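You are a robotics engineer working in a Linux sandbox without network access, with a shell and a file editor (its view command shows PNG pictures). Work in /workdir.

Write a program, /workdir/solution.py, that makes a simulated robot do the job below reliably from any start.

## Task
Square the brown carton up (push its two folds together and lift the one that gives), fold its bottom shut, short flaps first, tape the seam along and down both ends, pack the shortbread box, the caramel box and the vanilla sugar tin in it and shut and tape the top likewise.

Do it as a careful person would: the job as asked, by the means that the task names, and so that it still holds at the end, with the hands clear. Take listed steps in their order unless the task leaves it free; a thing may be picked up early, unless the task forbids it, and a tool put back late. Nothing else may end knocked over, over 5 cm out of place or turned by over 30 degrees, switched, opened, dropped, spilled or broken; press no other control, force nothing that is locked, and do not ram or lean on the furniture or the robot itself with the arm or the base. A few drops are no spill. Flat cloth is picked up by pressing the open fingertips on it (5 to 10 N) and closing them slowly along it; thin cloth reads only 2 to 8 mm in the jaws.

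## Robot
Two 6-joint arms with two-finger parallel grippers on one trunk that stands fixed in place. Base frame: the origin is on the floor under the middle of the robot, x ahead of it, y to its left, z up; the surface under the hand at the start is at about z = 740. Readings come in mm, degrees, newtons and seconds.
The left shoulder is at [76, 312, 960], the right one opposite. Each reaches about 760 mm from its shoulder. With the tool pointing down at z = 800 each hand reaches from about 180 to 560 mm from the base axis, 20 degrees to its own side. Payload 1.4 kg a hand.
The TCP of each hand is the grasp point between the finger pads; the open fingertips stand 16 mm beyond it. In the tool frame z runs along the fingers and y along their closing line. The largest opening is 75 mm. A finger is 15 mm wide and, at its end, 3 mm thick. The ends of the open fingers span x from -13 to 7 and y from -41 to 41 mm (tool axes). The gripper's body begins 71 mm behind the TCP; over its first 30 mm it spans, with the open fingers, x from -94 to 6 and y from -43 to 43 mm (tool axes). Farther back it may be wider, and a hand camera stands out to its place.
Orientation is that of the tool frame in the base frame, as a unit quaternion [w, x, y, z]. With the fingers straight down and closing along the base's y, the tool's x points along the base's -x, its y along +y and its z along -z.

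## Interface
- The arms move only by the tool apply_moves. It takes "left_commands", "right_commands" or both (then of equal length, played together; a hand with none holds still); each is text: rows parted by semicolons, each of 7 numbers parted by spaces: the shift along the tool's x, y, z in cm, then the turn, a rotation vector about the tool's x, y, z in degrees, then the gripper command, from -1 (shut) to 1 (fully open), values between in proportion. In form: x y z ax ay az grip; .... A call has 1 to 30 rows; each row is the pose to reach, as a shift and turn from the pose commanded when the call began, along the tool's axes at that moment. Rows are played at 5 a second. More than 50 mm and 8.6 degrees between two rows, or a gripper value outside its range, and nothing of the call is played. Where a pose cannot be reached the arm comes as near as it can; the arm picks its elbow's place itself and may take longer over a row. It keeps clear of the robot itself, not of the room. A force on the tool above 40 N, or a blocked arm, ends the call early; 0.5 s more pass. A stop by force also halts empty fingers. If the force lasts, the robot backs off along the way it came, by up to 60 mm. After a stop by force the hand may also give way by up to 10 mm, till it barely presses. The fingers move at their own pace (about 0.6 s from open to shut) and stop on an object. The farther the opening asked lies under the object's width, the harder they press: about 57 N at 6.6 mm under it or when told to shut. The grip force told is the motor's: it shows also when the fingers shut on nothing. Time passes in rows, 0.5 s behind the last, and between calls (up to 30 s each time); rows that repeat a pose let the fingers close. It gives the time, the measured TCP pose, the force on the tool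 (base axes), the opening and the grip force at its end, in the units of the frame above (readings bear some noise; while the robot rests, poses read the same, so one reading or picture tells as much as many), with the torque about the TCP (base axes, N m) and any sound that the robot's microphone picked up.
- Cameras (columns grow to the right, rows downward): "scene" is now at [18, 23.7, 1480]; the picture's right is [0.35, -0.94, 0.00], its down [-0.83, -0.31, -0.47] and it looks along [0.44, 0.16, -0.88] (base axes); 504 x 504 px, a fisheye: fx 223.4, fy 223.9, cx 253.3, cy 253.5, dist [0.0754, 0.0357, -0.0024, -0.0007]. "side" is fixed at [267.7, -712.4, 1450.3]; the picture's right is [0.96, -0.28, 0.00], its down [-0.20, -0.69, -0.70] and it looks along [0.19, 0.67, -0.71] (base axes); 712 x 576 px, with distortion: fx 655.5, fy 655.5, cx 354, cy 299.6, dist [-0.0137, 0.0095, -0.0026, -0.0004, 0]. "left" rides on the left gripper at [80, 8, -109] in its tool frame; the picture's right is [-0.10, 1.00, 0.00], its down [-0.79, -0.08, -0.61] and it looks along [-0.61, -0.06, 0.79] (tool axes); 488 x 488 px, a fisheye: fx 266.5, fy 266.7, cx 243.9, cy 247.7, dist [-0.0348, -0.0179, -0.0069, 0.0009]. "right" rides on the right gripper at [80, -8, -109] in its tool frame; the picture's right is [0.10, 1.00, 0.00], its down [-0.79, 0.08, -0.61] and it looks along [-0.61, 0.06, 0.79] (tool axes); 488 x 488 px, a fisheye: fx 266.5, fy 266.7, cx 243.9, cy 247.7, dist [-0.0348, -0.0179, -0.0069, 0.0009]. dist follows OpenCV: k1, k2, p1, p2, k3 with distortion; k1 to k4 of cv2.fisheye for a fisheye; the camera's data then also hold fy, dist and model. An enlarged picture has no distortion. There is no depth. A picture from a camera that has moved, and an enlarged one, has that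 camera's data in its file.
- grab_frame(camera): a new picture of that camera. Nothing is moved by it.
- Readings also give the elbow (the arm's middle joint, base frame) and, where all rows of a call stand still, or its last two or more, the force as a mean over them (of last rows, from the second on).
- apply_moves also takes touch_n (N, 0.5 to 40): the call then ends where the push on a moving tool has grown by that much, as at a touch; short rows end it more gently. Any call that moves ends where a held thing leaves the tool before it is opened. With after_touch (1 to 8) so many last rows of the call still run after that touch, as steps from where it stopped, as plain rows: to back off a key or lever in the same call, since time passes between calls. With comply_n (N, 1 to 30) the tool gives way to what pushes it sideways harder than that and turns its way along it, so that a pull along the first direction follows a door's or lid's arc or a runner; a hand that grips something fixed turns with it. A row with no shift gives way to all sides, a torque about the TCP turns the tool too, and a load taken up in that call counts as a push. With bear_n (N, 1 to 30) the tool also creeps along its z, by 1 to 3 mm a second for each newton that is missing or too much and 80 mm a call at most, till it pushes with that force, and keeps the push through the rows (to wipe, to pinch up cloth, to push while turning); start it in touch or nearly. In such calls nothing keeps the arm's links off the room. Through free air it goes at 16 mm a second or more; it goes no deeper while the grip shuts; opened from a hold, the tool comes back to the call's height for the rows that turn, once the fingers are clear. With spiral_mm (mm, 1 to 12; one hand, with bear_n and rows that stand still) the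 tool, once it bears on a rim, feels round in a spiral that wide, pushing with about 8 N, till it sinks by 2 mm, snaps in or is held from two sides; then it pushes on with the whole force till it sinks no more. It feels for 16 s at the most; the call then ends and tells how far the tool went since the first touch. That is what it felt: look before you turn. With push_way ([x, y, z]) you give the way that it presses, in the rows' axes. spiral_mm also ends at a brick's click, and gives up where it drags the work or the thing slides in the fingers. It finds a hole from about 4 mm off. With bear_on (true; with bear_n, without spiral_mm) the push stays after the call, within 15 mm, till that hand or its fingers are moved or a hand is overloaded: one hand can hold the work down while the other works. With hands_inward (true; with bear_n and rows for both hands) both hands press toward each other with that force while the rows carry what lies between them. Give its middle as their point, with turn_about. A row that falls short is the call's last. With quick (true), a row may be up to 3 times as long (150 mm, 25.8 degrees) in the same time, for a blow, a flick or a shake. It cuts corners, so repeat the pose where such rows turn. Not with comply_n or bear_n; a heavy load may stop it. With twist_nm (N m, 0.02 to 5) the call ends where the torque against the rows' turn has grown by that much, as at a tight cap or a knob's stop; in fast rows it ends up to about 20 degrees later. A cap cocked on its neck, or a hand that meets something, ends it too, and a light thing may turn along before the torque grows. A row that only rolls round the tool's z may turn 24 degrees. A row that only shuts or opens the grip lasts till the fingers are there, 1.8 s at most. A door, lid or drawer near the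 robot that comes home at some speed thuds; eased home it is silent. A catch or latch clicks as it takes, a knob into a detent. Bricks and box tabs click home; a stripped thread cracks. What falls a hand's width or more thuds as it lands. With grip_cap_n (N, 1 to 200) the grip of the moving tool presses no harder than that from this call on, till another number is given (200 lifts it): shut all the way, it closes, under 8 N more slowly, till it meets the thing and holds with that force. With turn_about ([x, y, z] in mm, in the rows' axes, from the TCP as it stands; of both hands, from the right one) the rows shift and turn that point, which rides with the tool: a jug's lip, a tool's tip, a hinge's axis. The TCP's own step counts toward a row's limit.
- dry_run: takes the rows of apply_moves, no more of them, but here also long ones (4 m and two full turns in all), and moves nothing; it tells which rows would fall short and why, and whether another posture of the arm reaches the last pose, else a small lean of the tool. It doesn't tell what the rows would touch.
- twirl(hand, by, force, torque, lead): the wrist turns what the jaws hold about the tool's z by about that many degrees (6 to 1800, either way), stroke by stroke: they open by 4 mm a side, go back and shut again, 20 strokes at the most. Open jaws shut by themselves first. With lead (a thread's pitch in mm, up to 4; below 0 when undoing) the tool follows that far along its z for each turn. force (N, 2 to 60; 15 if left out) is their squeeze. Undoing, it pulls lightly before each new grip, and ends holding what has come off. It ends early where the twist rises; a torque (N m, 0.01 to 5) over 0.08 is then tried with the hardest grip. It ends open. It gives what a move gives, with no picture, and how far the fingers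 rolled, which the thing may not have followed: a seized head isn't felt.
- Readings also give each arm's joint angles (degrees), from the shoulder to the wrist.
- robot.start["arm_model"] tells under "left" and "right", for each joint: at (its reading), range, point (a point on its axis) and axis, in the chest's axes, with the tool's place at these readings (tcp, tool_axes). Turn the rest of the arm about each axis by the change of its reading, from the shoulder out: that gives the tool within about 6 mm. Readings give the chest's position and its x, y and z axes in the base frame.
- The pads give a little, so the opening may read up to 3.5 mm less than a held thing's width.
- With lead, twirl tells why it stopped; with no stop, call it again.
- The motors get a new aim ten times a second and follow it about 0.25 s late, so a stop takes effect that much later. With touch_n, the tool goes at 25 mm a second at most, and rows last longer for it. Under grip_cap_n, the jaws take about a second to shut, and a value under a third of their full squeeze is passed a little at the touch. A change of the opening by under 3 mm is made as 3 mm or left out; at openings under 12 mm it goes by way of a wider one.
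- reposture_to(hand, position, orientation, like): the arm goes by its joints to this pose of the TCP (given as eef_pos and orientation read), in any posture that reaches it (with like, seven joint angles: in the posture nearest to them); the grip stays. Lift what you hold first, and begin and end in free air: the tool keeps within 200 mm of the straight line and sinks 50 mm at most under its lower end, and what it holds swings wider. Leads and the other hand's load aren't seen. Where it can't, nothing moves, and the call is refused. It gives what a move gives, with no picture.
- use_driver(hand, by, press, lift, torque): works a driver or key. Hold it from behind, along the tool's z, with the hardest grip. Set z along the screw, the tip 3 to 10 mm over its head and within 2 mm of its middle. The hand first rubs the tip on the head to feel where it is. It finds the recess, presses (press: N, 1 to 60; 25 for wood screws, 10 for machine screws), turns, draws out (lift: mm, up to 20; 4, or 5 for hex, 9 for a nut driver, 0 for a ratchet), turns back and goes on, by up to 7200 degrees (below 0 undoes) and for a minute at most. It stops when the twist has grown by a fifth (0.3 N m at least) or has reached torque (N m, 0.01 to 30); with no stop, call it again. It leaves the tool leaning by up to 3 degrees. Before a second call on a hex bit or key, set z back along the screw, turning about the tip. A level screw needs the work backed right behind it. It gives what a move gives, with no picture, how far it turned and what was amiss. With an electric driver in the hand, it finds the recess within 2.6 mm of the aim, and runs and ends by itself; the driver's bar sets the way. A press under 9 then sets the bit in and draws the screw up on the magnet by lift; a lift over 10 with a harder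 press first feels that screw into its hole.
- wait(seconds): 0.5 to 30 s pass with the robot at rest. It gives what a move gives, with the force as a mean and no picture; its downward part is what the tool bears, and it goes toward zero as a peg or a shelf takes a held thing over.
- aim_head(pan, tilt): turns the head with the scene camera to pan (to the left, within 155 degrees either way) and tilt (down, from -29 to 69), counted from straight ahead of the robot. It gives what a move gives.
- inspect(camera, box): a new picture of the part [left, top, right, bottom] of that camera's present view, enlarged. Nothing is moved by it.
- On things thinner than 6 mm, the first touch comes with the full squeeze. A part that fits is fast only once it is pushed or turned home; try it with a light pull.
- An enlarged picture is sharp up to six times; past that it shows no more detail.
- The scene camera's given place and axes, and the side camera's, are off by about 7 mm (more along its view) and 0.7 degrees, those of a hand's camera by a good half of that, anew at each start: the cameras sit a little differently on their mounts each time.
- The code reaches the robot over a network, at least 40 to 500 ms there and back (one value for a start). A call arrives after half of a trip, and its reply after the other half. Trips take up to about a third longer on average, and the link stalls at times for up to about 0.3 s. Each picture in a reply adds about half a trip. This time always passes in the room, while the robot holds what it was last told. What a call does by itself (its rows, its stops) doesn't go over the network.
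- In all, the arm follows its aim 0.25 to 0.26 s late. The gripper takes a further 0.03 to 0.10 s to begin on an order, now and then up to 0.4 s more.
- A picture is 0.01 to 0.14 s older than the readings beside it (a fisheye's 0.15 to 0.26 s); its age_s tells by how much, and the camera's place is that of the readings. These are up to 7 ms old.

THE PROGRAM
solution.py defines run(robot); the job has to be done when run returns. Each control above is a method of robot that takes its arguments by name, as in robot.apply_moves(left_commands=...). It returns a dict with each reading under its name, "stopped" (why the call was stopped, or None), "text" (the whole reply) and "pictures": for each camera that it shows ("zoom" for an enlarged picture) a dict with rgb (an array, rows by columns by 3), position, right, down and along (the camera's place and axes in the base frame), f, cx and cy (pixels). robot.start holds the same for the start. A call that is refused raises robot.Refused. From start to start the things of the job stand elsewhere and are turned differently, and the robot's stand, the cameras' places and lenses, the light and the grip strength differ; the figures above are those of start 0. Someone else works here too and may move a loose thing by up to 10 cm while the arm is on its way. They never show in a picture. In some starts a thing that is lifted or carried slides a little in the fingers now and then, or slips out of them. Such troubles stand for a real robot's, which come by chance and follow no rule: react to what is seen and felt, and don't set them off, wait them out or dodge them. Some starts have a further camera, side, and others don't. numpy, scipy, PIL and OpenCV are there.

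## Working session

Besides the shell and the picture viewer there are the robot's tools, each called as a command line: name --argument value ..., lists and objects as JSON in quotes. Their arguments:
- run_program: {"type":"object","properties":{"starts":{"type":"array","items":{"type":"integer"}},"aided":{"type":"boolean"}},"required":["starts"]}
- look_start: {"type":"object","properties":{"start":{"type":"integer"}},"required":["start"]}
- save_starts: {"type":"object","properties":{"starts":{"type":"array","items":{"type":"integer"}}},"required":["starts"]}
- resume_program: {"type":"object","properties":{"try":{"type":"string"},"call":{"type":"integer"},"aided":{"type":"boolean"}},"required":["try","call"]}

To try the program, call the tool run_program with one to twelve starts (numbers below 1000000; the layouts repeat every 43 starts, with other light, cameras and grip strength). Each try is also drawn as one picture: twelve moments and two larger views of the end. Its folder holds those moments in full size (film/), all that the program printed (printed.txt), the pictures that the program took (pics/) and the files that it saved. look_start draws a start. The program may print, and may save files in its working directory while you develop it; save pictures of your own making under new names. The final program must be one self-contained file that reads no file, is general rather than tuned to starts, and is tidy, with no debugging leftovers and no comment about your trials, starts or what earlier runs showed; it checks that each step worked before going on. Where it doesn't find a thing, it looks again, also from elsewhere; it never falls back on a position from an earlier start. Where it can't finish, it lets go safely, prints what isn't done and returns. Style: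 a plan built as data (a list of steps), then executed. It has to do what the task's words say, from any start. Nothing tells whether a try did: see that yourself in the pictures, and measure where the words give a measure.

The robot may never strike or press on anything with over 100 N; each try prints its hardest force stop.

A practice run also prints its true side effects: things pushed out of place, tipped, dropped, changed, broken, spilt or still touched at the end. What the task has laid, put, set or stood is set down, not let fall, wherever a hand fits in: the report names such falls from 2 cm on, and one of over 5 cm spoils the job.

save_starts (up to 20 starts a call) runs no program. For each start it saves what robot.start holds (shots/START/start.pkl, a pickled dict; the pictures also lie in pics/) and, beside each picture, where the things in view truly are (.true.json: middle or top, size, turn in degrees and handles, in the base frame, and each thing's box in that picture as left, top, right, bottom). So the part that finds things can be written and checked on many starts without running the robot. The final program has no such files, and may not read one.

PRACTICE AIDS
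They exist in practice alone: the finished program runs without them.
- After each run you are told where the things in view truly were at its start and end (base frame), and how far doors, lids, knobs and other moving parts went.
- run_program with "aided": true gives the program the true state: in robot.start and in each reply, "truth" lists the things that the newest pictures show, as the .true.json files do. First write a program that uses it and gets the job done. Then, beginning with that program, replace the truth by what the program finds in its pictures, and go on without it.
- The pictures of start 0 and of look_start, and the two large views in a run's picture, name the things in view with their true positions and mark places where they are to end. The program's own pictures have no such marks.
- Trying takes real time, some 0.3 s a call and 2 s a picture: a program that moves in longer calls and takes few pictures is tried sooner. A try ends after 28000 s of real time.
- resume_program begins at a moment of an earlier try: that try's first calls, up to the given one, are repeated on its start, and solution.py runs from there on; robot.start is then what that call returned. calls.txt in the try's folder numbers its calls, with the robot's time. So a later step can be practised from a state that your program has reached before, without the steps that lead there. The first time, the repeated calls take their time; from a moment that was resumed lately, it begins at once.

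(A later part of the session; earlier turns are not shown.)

```bash
cd /workdir/dev; ls; wc -l *.py; cat parts.txt; cat mk.sh; cat base.py
```

```text
base.py
bench.py
cache
calib.py
dbg.py
e.py
job.py
lay.py
lib.py
mk.sh
mkworld.py
off.py
old
parts.txt
plan.py
pr.sh
rig.py
see.py
sheet.py
strokes.py
t.py
tcal.py
things.py
  309 base.py
   99 bench.py
  182 calib.py
   68 dbg.py
   12 e.py
    6 job.py
   25 lay.py
   27 lib.py
   11 mkworld.py
   28 off.py
  103 plan.py
  194 rig.py
  130 see.py
   22 sheet.py
  199 strokes.py
   36 t.py
   17 tcal.py
   51 things.py
 1519 total
calib.py see.py things.py strokes.py bench.py plan.py job.py
#!/bin/bash
# usage: mk.sh exp.py [run checkpoint] -> builds ../solution.py from the parts
cd /workdir/dev
cat base.py rig.py $(cat parts.txt 2>/dev/null) dbg.py > ../solution.py
if [ -n "$2" ]; then d=$(ls -d /workdir/runs/$(printf %03d $2)_*); f=$(find $d -name ck_$3.txt | head -1); echo "RESUME = $(cat $f)" >> ../solution.py; echo "try $(basename $d) call $(grep -o "^{'calls':[0-9]*" $f | cut -d: -f2)"; fi
cat $1 >> ../solution.py && python3 -m py_compile ../solution.py && echo built
import math
from collections import namedtuple
from itertools import product

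import cv2
import numpy as np
from scipy import ndimage, optimize
from scipy.spatial.transform import Rotation

X, Y, Z = np.eye(3)
HANDS = ("left", "right")
SIGN = {"left": 1.0, "right": -1.0}


# ---------------------------------------------------------------- geometry

def vec(*v):
    return np.array(v, float)


def unit(v):
    v = np.asarray(v, float)
    return v / np.linalg.norm(v)


def cross(a, b):
    return vec(a[1] * b[2] - a[2] * b[1], a[2] * b[0] - a[0] * b[2], a[0] * b[1] - a[1] * b[0])


def sin(degrees):
    return math.sin(math.radians(degrees))


def cos(degrees):
    return math.cos(math.radians(degrees))


def turn(axis, degrees):
    return cv2.Rodrigues(unit(axis) * math.radians(degrees))[0]


def rotvec(matrix):
    return np.degrees(Rotation.from_matrix(matrix).as_rotvec())


def from_rotvec(v):
    return Rotation.from_rotvec(np.radians(v)).as_matrix()


def wrap(degrees, period=360.0):
    return (degrees + period / 2) % period - period / 2


def aim(z, x):
    """Tool axes with the fingers along z and the camera's side towards x."""
    z = unit(z)
    x = unit(np.asarray(x, float) - z * np.dot(x, z))
    return np.array([x, cross(z, x), z]).T


DOWN, FORWARD = aim(-Z, -X), aim(X, -Z)


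class Pose:
    """A rigid frame: origin p (mm) and axes R (columns)."""

    def __init__(self, p=(0, 0, 0), R=np.eye(3)):
        self.p, self.R = np.array(p, float), np.array(R, float)

    def __mul__(self, other):
        return Pose(self.p + self.R @ other.p, self.R @ other.R)

    def inv(self):
        return Pose(-self.R.T @ self.p, self.R.T)

    def at(self, *point):
        return np.asarray(point[0] if len(point) == 1 else point, float) @ self.R.T + self.p

    def local(self, point):
        return (np.asarray(point, float) - self.p) @ self.R

    def moved(self, shift):
        return Pose(self.p + shift, self.R)

    def along(self, *shift):
        return Pose(self.at(*shift), self.R)

    def turned(self, axis, degrees, about=None):
        about = self.p if about is None else np.asarray(about, float)
        R = turn(axis, degrees)
        return Pose(about + R @ (self.p - about), R @ self.R)

    def blend(self, other, t):
        return Pose(self.p + t * (other.p - self.p), from_rotvec(t * rotvec(other.R @ self.R.T)) @ self.R)

    def gap(self, other):
        return np.linalg.norm(other.p - self.p), np.linalg.norm(rotvec(other.R @ self.R.T))

    @property
    def yaw(self):
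        return math.degrees(math.atan2(self.R[1, 0], self.R[0, 0]))

    def __repr__(self):
        return "[%.1f %.1f %.1f | x %.2f %.2f %.2f | z %.2f %.2f %.2f]" % (*self.p, *self.R[:, 0], *self.R[:, 2])


def flat_pose(x, y, z, yaw):
    return Pose((x, y, z), turn(Z, yaw))


# ---------------------------------------------------------------- arm model

UPPER_ARM, FOREARM, WRIST, HAND, TCP_OFFSET = 264.0, (245.0, 60.0), 74.0, 166.3, 44.0
TIP = 16.0
STIFFNESS = vec(80, 80, 80, 10, 10, 10)
JOINT_RANGE = np.array([[-148, 173], [-88, 118], [2, 175], [-88, 88], [2, 178], [-118, 118]], float)


def arm_base(hand):
    return vec(60.0, 300.0 * SIGN[hand], 960.0)


def joints_for(hand, pose):
    """The six joint angles that give a tool pose, or None when it is too far."""
    x, z = pose.R[:, 0], pose.R[:, 2]
    wrist = pose.p - TCP_OFFSET * x - HAND * z - arm_base(hand)
    heading = math.atan2(wrist[1], wrist[0])
    out = vec(math.cos(heading), math.sin(heading), 0)
    side = cross(Z, out)
    pitch = math.atan2(-z[2], z @ out)
    r = wrist @ out - WRIST * math.cos(pitch) - 20.0
    h = wrist[2] + WRIST * math.sin(pitch)
    lower = math.hypot(*FOREARM)
    cosine = (r * r + h * h - UPPER_ARM ** 2 - lower ** 2) / (2 * UPPER_ARM * lower)
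    if abs(cosine) > 1:
        return None
    bend = math.acos(cosine)
    q2 = math.atan2(r, h) - math.atan2(lower * math.sin(bend), UPPER_ARM + lower * cosine)
    q3 = bend + math.atan2(FOREARM[1], FOREARM[0])
    q4 = pitch - (q2 + q3 - math.pi / 2)
    q5 = math.asin(np.clip(z @ side, -1, 1))
    level_x = -out * math.sin(pitch) - Z * math.cos(pitch)
    q6 = math.atan2(cross(level_x, x) @ z, level_x @ x)
    s = SIGN[hand]
    q = np.degrees([-s * heading, q2, q3, q4, math.pi / 2 + s * q5, -s * q6])
    q[3] = wrap(q[3])
    return q


def arm_chain(hand, q):
    """A point on each joint's axis, these axes, and the tool's pose."""
    s = SIGN[hand]
    R = turn(Z, -s * q[0])
    pitch_axis = R[:, 1]
    shoulder = arm_base(hand) + R @ vec(20, 0, 0)
    R = R @ turn(Y, q[1])
    elbow = shoulder + R @ vec(0, 0, UPPER_ARM)
    R = R @ turn(Y, q[2] - 90)
    wrist = elbow + R @ vec(FOREARM[0], 0, FOREARM[1])
    R = R @ turn(Y, q[3])
    swivel, swivel_axis = wrist + R @ vec(WRIST, 0, 0), s * R[:, 2]
    R = R @ turn(Z, s * (q[4] - 90)) @ turn(X, -s * q[5])
    return (np.array([arm_base(hand), shoulder, elbow, wrist, swivel, swivel]),
            np.array([-s * Z, pitch_axis, pitch_axis, pitch_axis, swivel_axis, -s * R[:, 0]]),
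            Pose(swivel + R @ vec(HAND, 0, -TCP_OFFSET), R @ FORWARD))


def tool_at(hand, q):
    return arm_chain(hand, q)[2]


def torques(hand, q, force, point):
    """The joint torques (N m) with which a point of the tool exerts a force."""
    points, axes, _ = arm_chain(hand, q)
    return np.cross(axes, point - points) @ force / 1000


def pressing(hand, pose, force, point):
    """The command under which the soft arm rests at a pose while a point of it exerts a force."""
    q = joints_for(hand, pose)
    if q is None:
        return pose
    return tool_at(hand, q + np.degrees(torques(hand, q, force, point) / STIFFNESS))


def margin(hand, pose):
    """Degrees left to the nearest joint limit; below zero the pose is out of reach."""
    q = joints_for(hand, pose)
    if q is None:
        return -90.0
    return min(np.min(q - JOINT_RANGE[:, 0]), np.min(JOINT_RANGE[:, 1] - q), q[2] - 22.0)


# ---------------------------------------------------------------- room taken by the arms

TABLE = 740.0
STAND = Pose((0, 0, 790)), vec(165, 400, 100)


def hand_balls(opening):
    """Balls (x, y, z, radius) in the tool frame that cover the gripper and its camera, from the tips on."""
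    finger = np.array([(0, 2, 11, 6), (-2, 4, 0, 8), (-8, 7, -14, 13), (-20, 10, -32, 18), (-5, 12, -50, 14),
                       (-40, 12, -48, 18), (-75, 12, -62, 20)]) + vec(0, opening / 2, 0, 0)
    half = np.vstack([finger, [(x, 25, -88, 20) for x in (-12, -44, -76)]])
    return np.vstack([np.hstack([half, half * vec(1, -1, 1, 1)]).reshape(-1, 4),
                      [(-44, 0, -120, 38), (-44, 0, -166, 40), (15, 0, -125, 16), (45, 0, -128, 16), (80, 0, -120, 27)]])


def arm_balls(hand, q, balls):
    """Centres and radii of the balls that cover the whole arm, for many postures at once."""
    q = np.radians(np.atleast_2d(q))
    s = SIGN[hand]

    def about(axis, angles):
        return Rotation.from_rotvec(angles[:, None] * axis).as_matrix()

    R = about(Z, -s * q[:, 0])
    shoulder = arm_base(hand) + R @ vec(20, 0, 0)
    R = R @ about(Y, q[:, 1])
    elbow = shoulder + R @ vec(0, 0, UPPER_ARM)
    R = R @ about(Y, q[:, 2] - math.pi / 2)
    knuckle, wrist = (elbow + R @ vec(along, 0, FOREARM[1]) for along in (40, FOREARM[0]))
    R = R @ about(Y, q[:, 3])
    swivel, motor = (wrist + R @ vec(WRIST, 0, up) for up in (0, 62))
    R = R @ about(Z, s * (q[:, 4] - math.pi / 2)) @ about(X, -s * q[:, 5])
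    on_tool = vec(HAND, 0, -TCP_OFFSET) + balls[:, :3] @ FORWARD.T
    spans = (shoulder, elbow, 4), (knuckle, wrist, 6), (swivel, motor, 2)
    links = [np.linspace(a, b, n, axis=1) for a, b, n in spans]
    centres = np.concatenate([swivel[:, None] + np.einsum("nij,kj->nki", R, on_tool), *links], axis=1)
    return centres, np.r_[balls[:, 3], np.full(12, 44.0)]


def box_distance(points, frame, half):
    q = np.abs(frame.local(points)) - half
    return np.linalg.norm(np.maximum(q, 0), axis=-1) + np.minimum(q.max(-1), 0)


def clearance(arm, boxes=(), other_arm=None):
    """The least distance from an arm to the table, the robot's stand, the boxes and the other arm."""
    centres, radii = arm
    near = np.minimum(centres[..., 2] - TABLE, np.linalg.norm(centres[..., :2], axis=-1) - 45.0)
    for frame, half in (STAND, *boxes):
        near = np.minimum(near, box_distance(centres, frame, half))
    if other_arm is not None:
        for centre, radius in zip(other_arm[0][0], other_arm[1]):
            near = np.minimum(near, np.linalg.norm(centres - centre, axis=-1) - radius)
    return (near - radii).min(-1)


# ---------------------------------------------------------------- cameras

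class View:
    """A picture with its camera: projects points and casts rays."""

    def __init__(self, data):
        self.rgb = data["rgb"]
        self.pose = Pose(data["position"], np.column_stack([data["right"], data["down"], data["along"]]))
        self.f = vec(data["f"], data.get("fy", data["f"]))
        self.c = vec(data["cx"], data["cy"])
        self.k = np.array(data["dist"], float) if data.get("model") == "fisheye" else None
        self.clear = np.ones(self.rgb.shape[:2], np.uint8)

    def hide(self, centres, radii):
        """Notes the parts of the picture that balls cover."""
        depths = self.pose.local(centres)[:, 2]
        for (u, v), radius, depth in zip(self.project(centres), radii, depths):
            if depth > radius + 20:
                cv2.circle(self.clear, (int(u), int(v)), int(self.f[0] * (radius + 2) / depth), 0, -1)

    def bent(self, angle):
        a2 = angle * angle
        return angle * (1 + a2 * (self.k[0] + a2 * (self.k[1] + a2 * (self.k[2] + a2 * self.k[3]))))

    def project(self, points):
        q = self.pose.local(points)
        if self.k is None:
            return q[..., :2] / np.maximum(q[..., 2:], 1e-6) * self.f + self.c
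        r = np.maximum(np.linalg.norm(q[..., :2], axis=-1, keepdims=True), 1e-9)
        return q[..., :2] / r * self.bent(np.minimum(np.arctan2(r, q[..., 2:]), 1.5)) * self.f + self.c

    def rays(self, pixels):
        d = (np.asarray(pixels, float) - self.c) / self.f
        if self.k is None:
            q = np.concatenate([d, np.ones(d.shape[:-1] + (1,))], -1)
            q /= np.linalg.norm(q, axis=-1, keepdims=True)
        else:
            r = np.maximum(np.linalg.norm(d, axis=-1, keepdims=True), 1e-9)
            table = np.linspace(0, 1.5, 300)
            angle = np.interp(r, self.bent(table), table)
            q = np.concatenate([d / r * np.sin(angle), np.cos(angle)], -1)
        return q @ self.pose.R.T

    def on_level(self, pixels, z):
        d = self.rays(pixels)
        return self.pose.p + d * ((z - self.pose.p[2]) / d[..., 2:])

    def shows(self, points):
        uv = self.project(points)
        return np.all((uv > 2) & (uv < vec(*self.rgb.shape[1::-1]) - 3), axis=-1)

    def sample(self, points, image=None):
        uv = self.project(points).astype(np.float32)
        image = self.rgb if image is None else image
        return cv2.remap(image, uv[..., 0], uv[..., 1], cv2.INTER_LINEAR, borderMode=cv2.BORDER_REPLICATE)


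def level_grid(xs, ys, z, pitch):
    x, y = np.meshgrid(np.arange(*xs, pitch), np.arange(*ys, pitch), indexing="ij")
    return np.stack([x, y, np.full(x.shape, z)], -1)
```

```bash
cd /workdir/dev; cat rig.py
```

```text
# ---------------------------------------------------------------- motion

class Trouble(Exception):
    """A step did not work out."""


Key = namedtuple("Key", "pose force point", defaults=(None, None))
Key.__doc__ = "A tool pose at which a point of the tool (the fingertip, if none is given) exerts a force."


def other(hand):
    return "left" if hand == "right" else "right"


def tip_at(point, R):
    return Pose(point - TIP * R[:, 2], R)


class Rig:
    """The robot, moved by true poses in the base frame."""

    def __init__(self, robot):
        self.robot = robot
        self.now = dict(robot.start)
        self.bias, self.head_fix, self.head = {h: Bias(h) for h in HANDS}, Pose(), None
        self.told = {h: self.read(h) for h in HANDS}
        self.sent = {h: self.pose(h) for h in HANDS}
        self.jaw = {h: min(1.0, self.opening(h) / 37.5 - 1) for h in HANDS}
        self.carried = {h: np.zeros((0, 4)) for h in HANDS}
        self.load = {h: None for h in HANDS}
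        self.boxes = {}
        self.heard = []
        self.dice = np.random.default_rng(0)

    def call(self, name, **arguments):
        reply = getattr(self.robot, name)(**arguments)
        self.now.update(reply)
        self.heard += [word.strip() for row in reply["text"].splitlines() if row.startswith("heard:")
                       for word in row[6:].split(",")]
        return reply

    def read(self, hand):
        w, x, y, z = self.now[hand + "_orientation"]
        return Pose(self.now[hand + "_eef_pos"], Rotation.from_quat([x, y, z, w]).as_matrix())

    def pose(self, hand):
        return self.bias[hand].true(self.read(hand))

    def force(self, hand):
        return np.array(self.now[hand + "_contact_force"], float)

    def opening(self, hand):
        return self.now[hand + "_opening"]

    def adopt(self, biases, head_fix):
        self.bias, self.head_fix = biases, head_fix
        self.sent = {h: biases[h].true(self.told[h]) for h in HANDS}

    def look(self, point=None, radius=None):
        """The head's whole picture, or an enlarged one of the room around a point."""
        if point is None:
            view = self.head = View(self.call("grab_frame", camera="scene")["pictures"]["scene"])
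        else:
            half = radius * self.head.f[0] / np.linalg.norm(point - self.head.pose.p)
            middle = np.clip(self.head.project(point), half, vec(*self.head.clear.shape[::-1]) - half)
            box = [int(v) for v in (*(middle - half), *(middle + half))]
            view = View(self.call("inspect", camera="scene", box=box)["pictures"]["zoom"])
        view.pose = self.head_fix * view.pose
        for hand in HANDS:
            centres, radii = self.arm(hand)
            view.hide(centres[0], radii)
        return view

    def snapshot(self, hand):
        """A hand camera's picture, with the camera's place as told."""
        self.call("wait", seconds=0.5)
        return View(self.call("grab_frame", camera=hand)["pictures"][hand])

    def glance(self, hand):
        """A hand camera's picture, with the camera's true place and the gripper left out."""
        view = self.snapshot(hand)
        view.pose = self.bias[hand].camera(self.read(hand), view.pose)
        balls = hand_balls(self.opening(hand))[:20]
        view.hide(self.pose(hand).at(balls[:, :3]), balls[:, 3])
        return view

    def command(self, hand, pose):
        """What the motors are told, so that the tool and its load come to a pose."""
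        if self.load[hand] is not None:
            weight, point = self.load[hand]
            pose = pressing(hand, pose, weight * Z, pose.at(point))
        return self.bias[hand].read(pose)

    def play(self, rows, **options):
        """Plays equally long lists of poses, one for each hand. Tells why it stopped early."""
        for first in range(0, len(next(iter(rows.values()))), 30):
            told = {h: [self.command(h, pose) for pose in poses[first:first + 30]] for h, poses in rows.items()}
            commands = {h + "_commands": "; ".join(
                "%.3f %.3f %.3f %.3f %.3f %.3f %.3f" % (*(step.p / 10), *rotvec(step.R), self.jaw[h])
                for step in (self.told[h].inv() * pose for pose in poses)) for h, poses in told.items()}
            reply = self.call("apply_moves", **commands, **options)
            stopped = reply["stopped"] or ("out of reach" if "out of reach" in reply["text"] else None)
            for hand, poses in rows.items():
                self.told[hand] = self.read(hand) if stopped else told[hand][-1]
                self.sent[hand] = self.pose(hand) if stopped else poses[first:first + 30][-1]
            if stopped:
                return stopped
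        return None

    def move(self, ways, step=20.0, swing=5.0, hold=0, **options):
        """Straight lines through poses or keys; the hands reach their n-th ones together."""
        def aim_of(hand, key):
            if isinstance(key, Pose) or key.force is None:
                return key if isinstance(key, Pose) else key.pose
            return pressing(hand, key.pose, key.force, key.pose.at(0, 0, TIP) if key.point is None else key.point)

        rows, at = {h: [] for h in ways}, {h: self.sent[h] for h in ways}
        for i in range(max(map(len, ways.values()))):
            goal = {h: aim_of(h, way[min(i, len(way) - 1)]) for h, way in ways.items()}
            n = max(1, math.ceil(np.max([np.divide(at[h].gap(goal[h]), (step, swing)) for h in ways]) - 1e-6))
            for h in ways:
                rows[h] += [at[h].blend(goal[h], (k + 1) / n) for k in range(n)]
            at = goal
        stopped = self.play({h: r + r[-1:] * hold for h, r in rows.items()}, **options)
        if stopped and "touch_n" not in options:
            raise Trouble("a move was stopped: %s" % stopped)
        return stopped

    def go(self, hand, *way, **options):
        return self.move({hand: way}, **options)

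    def set_jaws(self, width, *hands):
        """The opening that the hands take up during their next move."""
        for hand in hands:
            self.jaw[hand] = float(np.clip(width / 37.5 - 1, -1, 1))

    def grip(self, hand, width, rows=4, **options):
        self.set_jaws(width, hand)
        self.play({hand: [self.sent[hand]] * rows}, **options)
        return self.opening(hand)

    def arm(self, hand, q=None):
        opening = max(self.opening(hand), 37.5 * (self.jaw[hand] + 1))
        balls = np.vstack([hand_balls(opening), self.carried[hand]])
        return arm_balls(hand, joints_for(hand, self.pose(hand)) if q is None else q, balls)

    def route(self, hand, start, goal, wanted=30.0):
        """Postures from start to goal that keep clear of what is known to stand around."""
        neighbour = self.arm(other(hand))

        def room(q):
            return clearance(self.arm(hand, q), self.boxes.values(), neighbour)

        def ways(bends):
            return np.clip(start + (goal - start) * t + humps @ bends, *(JOINT_RANGE + (5, -5)).T)

        t = np.linspace(0, 1, 25)[:, None]
        ends = np.minimum(room(np.array([start, goal])) - 3.0, wanted)
        weights = vec(3, 3, 2.5, 2, 1.5, 1)
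        humps = np.hstack([np.sin(math.pi * t), np.sin(2 * math.pi * t) / 2, np.sin(3 * math.pi * t) / 3])
        need = np.minimum(wanted, np.minimum(ends[0] + 200 * t[:, 0], ends[1] + 200 * (1 - t[:, 0])))
        best, spread = np.zeros((3, 6)), 0.0
        for attempt in range(20):
            bends = best + spread * self.dice.normal(size=(60 if spread else 1, 3, 6))
            bends[0] = best
            q = ways(bends)
            lack = np.maximum(need - room(q.reshape(-1, 6)).reshape(len(q), -1), 0)
            cost = 10 * lack.sum(1) + np.linalg.norm(np.diff(q, axis=1) * weights, axis=-1).sum(1)
            k = np.argmin(cost)
            best, spread = bends[k], 18.0 * 0.9 ** attempt
            if lack[k].max() < 1.0 and attempt % 5 == 0:
                break
        if lack[k].max() > 15.0:
            raise Trouble("no free way for the %s arm" % hand)
        return q[k]

    def travel(self, hand, goal):
        """Takes a hand through free air to a pose."""
        if margin(hand, goal) < 0:
            raise Trouble("out of the %s arm's reach" % hand)
        if np.all(np.array(self.sent[hand].gap(goal)) < 1.0):
            return
        way = self.route(hand, joints_for(hand, self.sent[hand]), joints_for(hand, goal))
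        fine = np.column_stack([np.interp(np.linspace(0, 24, 241), np.arange(25), column) for column in way.T])
        poses = [tool_at(hand, q) for q in fine] + [goal]
        rows, last = [], self.sent[hand]
        for pose, following in zip(poses, poses[1:]):
            if np.any(np.array(last.gap(following)) > (36.0, 7.0)):
                rows.append(pose)
                last = pose
        if self.play({hand: rows + [goal]}):
            raise Trouble("the %s arm was stopped on its way" % hand)
```

```bash
cd /workdir/dev; cat strokes.py plan.py job.py dbg.py
```

```text
# ---------------------------------------------------------------- the carton
#
# A standing carton's frame lies in the middle of its walls' upper rim, with x along the seam to the
# robot's left. Its sides count from there: 0 left end, 1 near side, 2 right end, 3 far side.
# A lying carton's frame lies on the table under its middle, with x from its open end away.

HALF = (112.0, 76.5)
WALL, FLAP, CARD = 101.0, 75.0, 3.0
TALL, SHORT = WALL + FLAP + 0.5, WALL + CARD


def hinge(carton, side):
    """A frame on the middle of a flap's crease: x outward, y along the crease."""
    return (carton * Pose(R=turn(Z, 90 * side))).along(HALF[side % 2], 0, 0)


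def on_flap(crease, angle, radius, along=0.0):
    return crease.at(-radius * sin(angle), along, radius * cos(angle))


def flap_panel(side, angle):
    crease, half = hinge(Pose(), side).along(0.5, 0, 1.5 * (side % 2)), HALF[1 - side % 2] - 1.5
    return crease.at(0, -half, 0), 2 * half * crease.R[:, 1], on_flap(crease, angle, FLAP) - crease.p


def carton_panels(flaps, height):
    walls = [(crease.at(1.5, -half, 0), 2 * half * crease.R[:, 1], -height * Z)
             for side in range(4) for crease, half in [(hinge(Pose(), side), HALF[1 - side % 2] + 1.5)]]
    return walls + [flap_panel(side, angle) for side, angle in enumerate(flaps)]


def laid(height):
    """A standing carton's frame in that of the same carton lying on its near side."""
    return Pose(((FLAP - height) / 2, 0, HALF[1] + 1.5), aim(-X, Y))


def tube_panels(skew):
    """The lying, open carton, with its ends' walls raised to an angle."""
    rise = 2 * HALF[1] * vec(0, -cos(skew), sin(skew))
    corners = [vec(-(TALL + FLAP) / 2, y, 3) for y in (HALF[0], -HALF[0])]
    corners += [corners[1] + rise, corners[0] + rise]
    return [(a, b - a, (TALL + FLAP) * X) for a, b in zip(corners, corners[1:] + corners[:1])]


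def finger(flat, along, y, z, lean, tilt):
    """Shut fingers beside a lying carton, leaning their tips to its left and forward."""
    return tip_at(flat.at(along, y, z), flat.R @ turn(Y, -tilt) @ turn(X, lean) @ DOWN)


def drag_strokes(flat, goal, tilt):
    """Slides the flat carton under a fingertip of each hand."""
    way = (goal.p - flat.p) / max(np.linalg.norm(goal.p - flat.p), 1)
    return {hand: [Key(finger(frame, -20, 110 * s - 75, z, -20 * s, tilt), push * (0.4 * pull * way - Z))
                   for frame, z, push, pull in ((flat, 60, 0, 0), (flat, 15, 0, 0), (flat, 7, 4, 0), (goal, 7, 4, 1),
                                                (goal, 7, 2, 0), (goal, 60, 0, 0))] for hand, s in SIGN.items()}


def squeeze_strokes(flat, along, tilt):
    """Pushes the flat carton's folds together and follows the right one up."""
    left = [Key(finger(flat, along, 121, z, -30, tilt), -push * Z) for z, push in ((70, 0), (15, 0), (0, 1.5))]
    right = [Key(finger(flat, along, -273, z, 0, tilt), -push * Z) for z, push in ((70, 0), (15, 0), (0, 1.0))]
    for push, angle, lean in ((5, 0, 0), (15, 4, 0), (26, 8, 0), (20, 15, 0), (8, 28, 0), (4, 45, 0), (3, 60, -3),
                              (3, 75, -6), (2, 85, -9), (2, 95, -10)):
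        y, z = -112 - 152 * cos(angle), (152 - angle / 4) * sin(angle)
        left.append(Key(finger(flat, along, 109 + angle / 15, 0, -30, tilt), -push * flat.R[:, 1] - 1.5 * Z))
        right.append(Key(finger(flat, along, y, z, lean, tilt), push * flat.R[:, 1]))
    for y, z in ((-170, 135), (-205, 132), (-250, 150)):
        left.append(Key(finger(flat, along, 118, 4, -30, tilt)))
        right.append(Key(finger(flat, along, y, z, 0, tilt)))
    return {"left": left, "right": right}


def overturn_strokes(tube, skew, shift, along, tilt):
    """Raises the leaning walls by their crest and tips them over so far that they spring back to square.

    The left hand keeps the carton from sliding until the crest can be pressed down.
    """
    def crest(angle, slid, out=0.0, push=0.0, pin=0.0):
        point = tube.at(along, -112 - slid - 150 * cos(angle), 4 + 150 * sin(angle))
        R = tube.R @ turn(Y, -tilt) @ turn(X, np.interp(angle, (50, 95), (0, -42))) @ DOWN
        force = tube.R @ (push * vec(0, sin(angle), cos(angle)) + pin * vec(0, cos(angle), -sin(angle)))
        return Key(Pose(point - R @ vec(0, 7 + out, -14), R), force, point)

    def foot(y, z, push=0.0):
        return Key(finger(tube, along, y, z, -35, tilt), -push * tube.R[:, 1])

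    left = [foot(135, 50), foot(122, 8), foot(116, 4)]
    right = [Key(crest(skew, 0, 25).pose.moved(50 * Z)), crest(skew, 0, 25), crest(skew, 0, 5)]
    for angle, share, push, pin in ((50, 0.1, 1.5, 0), (70, 0.5, 2.5, 0), (88, 1, 3, 1), (98, 1, 3, 5)):
        if angle > skew + 5 or pin > 1:
            left.append(foot(111 - share * shift, 4, push / sin(angle) + 0.5))
            right.append(crest(angle, share * shift, 0, push, pin))
    over = [crest(angle, shift, out, push, pin) for angle, out, push, pin in (
        (110, 0, 2.5, 5), (124, 0, 2.5, 4), (124, 0, 2.5, 4), (115, 0, 1, 0), (100, 0, 0, 0), (88, 0, 0, 0), (85, 40, 0, 0))]
    return {"left": left, "right": right}, foot(160 - shift, 70), over


def flap_grip(carton, side, roll, bend=0.0):
    """The tool pinching an upright flap, leaning along the crease by roll and outward by bend."""
    R = turn(Y, bend) @ turn(X, roll) @ aim(-Z, -np.sign(roll) * Y)
    return hinge(carton, side) * Pose((0, 0, FLAP - 23), R)


def tipped(carton, height, angle, side=1):
    """A standing carton tipped about the lower edge of its near (1) or far (-1) side."""
    return carton.turned(carton.R[:, 0], -side * angle, carton.at(0, side * (HALF[1] + 1.5), -height))


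def raising(lying, goal, height, start):
    """The carton's poses from lying, but tipped up by an angle, to standing at the goal."""
    risen = tipped(lying * laid(height), height, -90)
    return [tipped(risen.blend(goal, share), height, 90 - angle).moved(lift * Z) for angle, share, lift in (
        (start, 0, 0), (45 + start / 4, 0.35, 5), (70, 0.7, 14), (90, 1, 14), (90, 1, -3))]


def fold_stroke(carton, side, edge, tilt):
    """Folds a flap inward by pressing down on its rim with a slope of the shut fingers.

    The slope is their back (edge 0) or one of their sides (1 or -1); tilt leans the hand along the crease.
    """
    crease, long = hinge(carton, side), side % 2
    keys = []
    for angle, lean, push, lift in ((0, 5, 0, 22), (3, 5, 1, 0), (20, 10, 5 + 2 * long, 0), (45, 18, 6 + 2 * long, 0),
                                    (68, 20, 6 + 2 * long, 0), (90, 20, 6.5 + 3.5 * long, 0),
                                    (92 + 3 * long, 20, 6.5 + 7.5 * long, 0),
                                    (60, 20, 0, 0), (30, 10, 0, 15), (5, 5, 0, 22)):
        if edge:
            R = turn(Z, tilt) @ turn(Y, -45) @ aim(-Z, edge * Y)
            slope, end = vec(0, -13.3 * edge, -3.4), vec(0, -3 * edge, TIP)
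        else:
            R = turn(X, tilt) @ turn(Y, -lean) @ aim(-Z, X)
            slope, end = vec(-24.4, 0, 2.4), vec(-7, 0, TIP)
        touching, radius = (slope, FLAP) if angle < 70 else (end, 58)
        point = on_flap(crease, angle, radius, 0 if long else 0.55 * tilt) + (lift + CARD * long) * Z
        keys.append(Key(Pose(point - crease.R @ R @ touching, crease.R @ R), -push * Z, point))
    return keys


def crease_stroke(carton, side, tilt):
    """Bends a leaning flap on, far past level, so that it springs back no farther than level."""
    crease = hinge(carton, side)
    keys = []
    for angle, radius, lean, push in ((10, 90, 35, 0), (35, 50, 35, 0), (65, 50, 35, 2.5), (90, 50, 35, 5),
                                      (110, 50, 30, 5.5), (122, 50, 27, 5.5)):
        R = crease.R @ turn(X, tilt) @ turn(Y, lean) @ aim(-Z, X)
        normal = crease.R @ vec(cos(angle), 0, sin(angle))
        point = on_flap(crease, angle, radius, 0.8 * tilt) + 0.5 * normal
        touching = vec(*np.clip(-normal @ R[:, :2] * (20, 10), (-7, -3), (7, 3)), TIP)
        keys.append(Key(Pose(point - R @ touching, R), -push * normal, point))
    return keys


# ---------------------------------------------------------------- the tape gun
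#
# Its frame has x from the handle to the roller and z up as it lies on its side.

GUN_WEIGHT = 4.3
GUN_BALLS = np.array([(a, -18, 0, 17) for a in range(-140, -10, 25)]
                     + [(43 + 32 * cos(t), 6 + 32 * sin(t), c, 24) for t in range(0, 360, 45) for c in (-8, 8)]
                     + [(a, b, c, 14) for a, b in ((100, -35), (125, -35), (140, -49)) for c in (-16, 16)], float)


def gun_grip(lean, working=True):
    """The tool on the handle, in the gun's frame; for work its camera looks toward the roll."""
    return Pose((-48 if working else -55, -18, 0), turn(Y, -lean) @ aim(-Z, X if working else -X))


def gun_at(carton, along, up, slant):
    """The gun over the seam's line, with its roller at a place and its handle rising at a slant."""
    R = turn(Y, -slant) @ np.column_stack([-X, Z, Y])
    return carton * Pose(vec(along, 0, up) - R @ GUN_ROLLER, R)


def tape_stroke(carton, grip, places):
    """Keys from rows of the roller's place, the slant and the pushes along the seam and down."""
    return [Key(gun_at(carton, along, up, slant) * grip, carton.R @ vec(forward, 0, -down), carton.at(along, 0, up))
            for along, up, slant, forward, down in places]


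UP_THE_END = ((-150, -55, 110, 0, 0), (-123, -55, 110, 4, 0), (-123, -5, 105, 4, 0), (-122, 12, 95, 2, 0),
              (-110, 22, 85, 0, 0), (-98, 19, 80, 0, 1), (-92, 16, 80, 1, 5), (-55, 16, 80, 1, 7))
ALONG_THE_SEAM = ((-20, 16, 65, 1, 7), (20, 16, 50, 1, 7), (60, 16, 42, 1, 7), (95, 16, 38, 1, 7))
DOWN_THE_END = ((112, 17, 36, 0, 1), (126, 5, 35, 0, 0), (124, -10, 35, -2, 0), (123, -55, 35, -4, 0),
                (123, -55, 58, -4, 0))


def hold_stroke(carton, pitch, yaw):
    """Presses both long flaps down near the left end, with a fingertip on each."""
    R = carton.R @ turn(Z, yaw) @ turn(Y, 90 - pitch) @ aim(-Z, X)
    return [Key(Pose(carton.at(75, 0, up) - R @ vec(5, 0, TIP), R), -push * Z)
            for up, push in ((75, 0), (45, 0), (25, 8), (8, 15), (4, 18))]


def pin_stroke(carton, along, lean, heading, roll):
    """Pins the carton to the table with a fingertip beside the seam."""
    R = carton.R @ turn(Z, heading) @ turn(Y, lean) @ turn(Z, roll) @ DOWN
    return [Key(tip_at(carton.at(along, -52, up), R), -push * Z) for up, push in ((45, 0), (10, 0), (6, 15))]


# ---------------------------------------------------------------- choosing how and where

AMPLE, ENOUGH = 18.0, 5.0


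def poses_of(keys):
    return [key if isinstance(key, Pose) else key.pose for key in keys]


class Planner:
    """Picks, among the ways to do a thing, one that the arms reach with room to spare."""

    def __init__(self, bench):
        self.bench = bench

    def ease(self, hand, keys, opening=0.0, carried=(), beside=(), ignore=()):
        """The least of the joints' margins (degrees) and of the room around the arm (in 1.5 mm).

        Beside are poses of the other hand to keep clear of.
        """
        poses = poses_of(keys)
        least = min(margin(hand, pose) for pose in poses)
        if least < 0:
            return least
        arm = arm_balls(hand, [joints_for(hand, pose) for pose in poses], np.vstack([hand_balls(opening)[6:], *carried]))
        boxes = [box for name, box in self.bench.boxes.items() if name not in ("carton", *ignore)]
        room = clearance(arm, boxes).min()
        for pose in poses_of(beside):
            room = min(room, clearance(arm, (), arm_balls(other(hand), joints_for(other(hand), pose), hand_balls(25))).min())
        return min(least, room / 1.5 + 3, AMPLE)

    def both(self, strokes):
        return min(self.ease(hand, keys) for hand, keys in strokes.items())

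    @staticmethod
    def best(options, judge):
        """The ease of the first option that is ample, or else of the easiest, and that option."""
        best = -math.inf, None
        for option in options:
            best = max(best, (judge(*option), option), key=lambda pair: pair[0])
            if best[0] >= AMPLE:
                break
        return best

    def footing(self, frame, half, ignore=()):
        """How far a rectangle on the table stays from the table's edge and from the things on it."""
        rim = frame.at(outline(-vec(*half, 0), 2 * half[0] * X, 2 * half[1] * Y, 15)[:, :3]) * (1, 1, 0) + (TABLE + 5) * Z
        return min(rim[:, 0].min() - self.bench.edge + 10,
                   *(box_distance(rim, *box).min() for name, box in self.bench.boxes.items()
                     if name not in ("carton", *ignore)))

    def folding(self, carton, side):
        """The hand, the edge of its fingers and the tilt with which to fold a flap."""
        if side % 2:
            options = [(hand, edge, tilt) for edge, tilts in ((0, (20, -20, 35, -35)), (1, (0, 20, -20)), (-1, (0, 20, -20)))
                       for tilt in tilts for hand in HANDS]
        else:
            options = [(hand, 0, tilt * (side - 1)) for tilt in (15, 25, 35, -20) for hand in HANDS[::1 - side]]
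        return self.best(options, lambda hand, *how: self.ease(hand, fold_stroke(carton, side, *how)[:7:2]))

    def creasing(self, carton, side):
        return self.best([(tilt * (side - 1),) for tilt in (10, 18, 25, 0)],
                         lambda tilt: self.ease(HANDS[side // 2], crease_stroke(carton, side, tilt)[::2]))

    def short_flaps(self, carton):
        least = AMPLE
        for judge, side in product((self.creasing, self.folding), (0, 2)):
            least = min(least, judge(carton, side)[0]) if least > 0 else least
        return least

    def taping(self, carton, lean):
        """The ease of the whole run with the gun, and how the left hand holds and pins meanwhile."""
        grip = gun_grip(lean)
        balls = [np.column_stack([grip.local(GUN_BALLS[:, :3]), GUN_BALLS[:, 3]])]
        begin, end = (tape_stroke(carton, grip, places) for places in (UP_THE_END[::7], DOWN_THE_END[::2]))
        least = self.ease("right", tape_stroke(carton, grip, UP_THE_END + ALONG_THE_SEAM + DOWN_THE_END), 22, balls)
        if least < 0:
            return least, None, None

        def helping(stroke, gun):
            ease = self.ease("left", stroke)
            return ease if ease < 0 else min(ease, self.ease("right", gun, 22, balls, stroke[-1:]))

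        held, hold = self.best(product((60, 70, 50), (0, -20, 20)),
                               lambda *how: helping(hold_stroke(carton, *how)[::2], begin))
        pinned, pin = self.best(product((0, -40), (60, 50), (315, 290, 340), (180, 220, 140)),
                                lambda *how: helping(pin_stroke(carton, *how)[::2], end))
        return min(least, held, pinned), hold, pin

    def sealing(self, carton):
        least = self.best([(15,), (25,), (5,)], lambda lean: self.taping(carton, lean)[0])[0]
        for side in (1, 3):
            least = min(least, self.folding(carton, side)[0]) if least > 0 else least
        return least

    def places(self, height, near, headings):
        """Free places for the standing carton, the nearest to a pose first."""
        places = [flat_pose(x, y, TABLE + height, heading) for x in range(290, 540, 25) for y in range(-300, 100, 25)
                  for heading in headings]
        places = [place for place in places if self.footing(place, vec(*HALF) + 2) > 22]
        return sorted(places, key=lambda place: np.dot(near.gap(place), (1, 3)))


class Job:
    def __init__(self, robot):
        self.rig = Rig(robot)
        self.bench = Bench(self.rig)


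# ======================= dev only
np.set_printoptions(precision=1, suppress=True, linewidth=200)
TRUTH = {}; CALLS=[0]; FRAME=[Pose()]
def fm(v,n=0): return '('+' '.join('%.*f'%(n,x) for x in v)+')'
_call=Rig.call
def _counted(self,name,**a):
    r=_call(self,name,**a); CALLS[0]+=1
    for t in r.get('truth') or []: TRUTH[t['name'].replace('brown carton ', '').replace('brown ','')] = t
    if r.get('stopped') and 'touch_n' not in a: print('   !stop',CALLS[0],str(r['stopped'])[:110])
    for l in r['text'].split('\n'):
        if any(w in l for w in ('out of reach','leant','slid','slip','left the')) or l.startswith('heard') and set(l[6:].replace(',',' ').split())-{'rip'}: print('   !',CALLS[0],l[:130])
    return r
Rig.call=_counted
def show(rig, tag='', hands=HANDS, st=False):
    s = '%-7s' % (tag,); F=FRAME[0]
    for h in hands:
        p = rig.pose(h)
        s += ' %s%s F%s' % (h[0].upper(), fm(F.local(p.at(0,0,16))), fm(rig.force(h)@F.R))
        if 0.3<rig.opening(h)<74: s+=' o%.1f'%rig.opening(h)
    print(s, end='' if st else '\n')
    if st: state('',keys=st)
def state(tag='', keys=True):
    T=TRUTH; s = ' <%s> ' % tag
    if 'carton' in T: s += 'c%s y%.0f t%s ' % (fm(FRAME[0].local(T['carton']['centre'])), T['carton']['yaw'], T['carton']['tilt'])
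    for k in sorted(T, key=lambda k: k.split()[::-1]):
        if 'now' in T[k]:
            n=''.join(w[0] for w in k.split()[:2])
            if (keys is True and (abs(T[k]['now'])>2 and n not in('bw','rw') or n=='lw')) or (keys is not True and n in keys): s += '%s=%.0f ' % (n, T[k]['now'])
    print(s)
def ctruth():
    """middle of the walls; x toward the left wall, y toward the back wall"""
    g=lambda n:vec(*TRUTH[n]['centre'])
    l,r=g('left wall'),g('right wall'); c=(l+r)/2; x=unit(l-r); y=g('back wall')-g('carton'); y=unit(y-x*(x@y))
    return Pose(c,np.column_stack([x,y,np.cross(x,y)]))
def gtruth():
    g=TRUTH['red tape gun']; c=vec(*g['centre']); h=vec(*g['handles'][0])-c
    return flat_pose(*c, math.degrees(math.atan2(-h[1],-h[0]))-10.4)
SIDE=[None]
def side(rig,point,size):
    if SIDE[0] is None:
        try: SIDE[0]=View(rig.call('grab_frame',camera='side')['pictures']['side'])
        except Exception: SIDE[0]=False
    v=SIDE[0]
    if not v: return
    uv=v.project(np.array(point,float)); r=size/2*v.f[0]/np.linalg.norm(point-v.pose.p)
    rig.call('inspect',camera='side',box=[int(a) for a in (max(0,uv[0]-r*1.23),max(0,uv[1]-r),min(712,uv[0]+r*1.23),min(576,uv[1]+r))])
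def ck(job,name):
    import pickle,base64,io,zlib
    rig=job.rig; keep=rig.robot,rig.now; rig.robot=rig.now=None
    if rig.head is not None: rig.head.rgb=None
    G=globals()
    class P(pickle.Pickler):
        def persistent_id(self,o): return o.__name__ if isinstance(o,type) and G.get(o.__name__) is o and o.__module__==__name__ else None
    b=io.BytesIO(); P(b).dump((CALLS[0],FRAME[0],job)); rig.robot,rig.now=keep
    open('ck_%s.txt'%name,'w').write("{'calls':%d,'data':%r}"%(CALLS[0],base64.b64encode(zlib.compress(b.getvalue())).decode())); print('ck',name,CALLS[0])
def boot(robot):
    import pickle,base64,io,zlib
    if 'RESUME' not in globals(): return Job(robot)
    G=globals()
    class U(pickle.Unpickler):
        def persistent_load(self,n): return G[n]
    CALLS[0],FRAME[0],old=U(io.BytesIO(zlib.decompress(base64.b64decode(RESUME['data'])))).load()
    job=Job(robot)
    for new,o in ((job.rig,old.rig),(job.bench,old.bench),(job,old)):
        new.__dict__.update({k:v for k,v in o.__dict__.items() if k not in('rig','bench','robot','now')})
    return job
```

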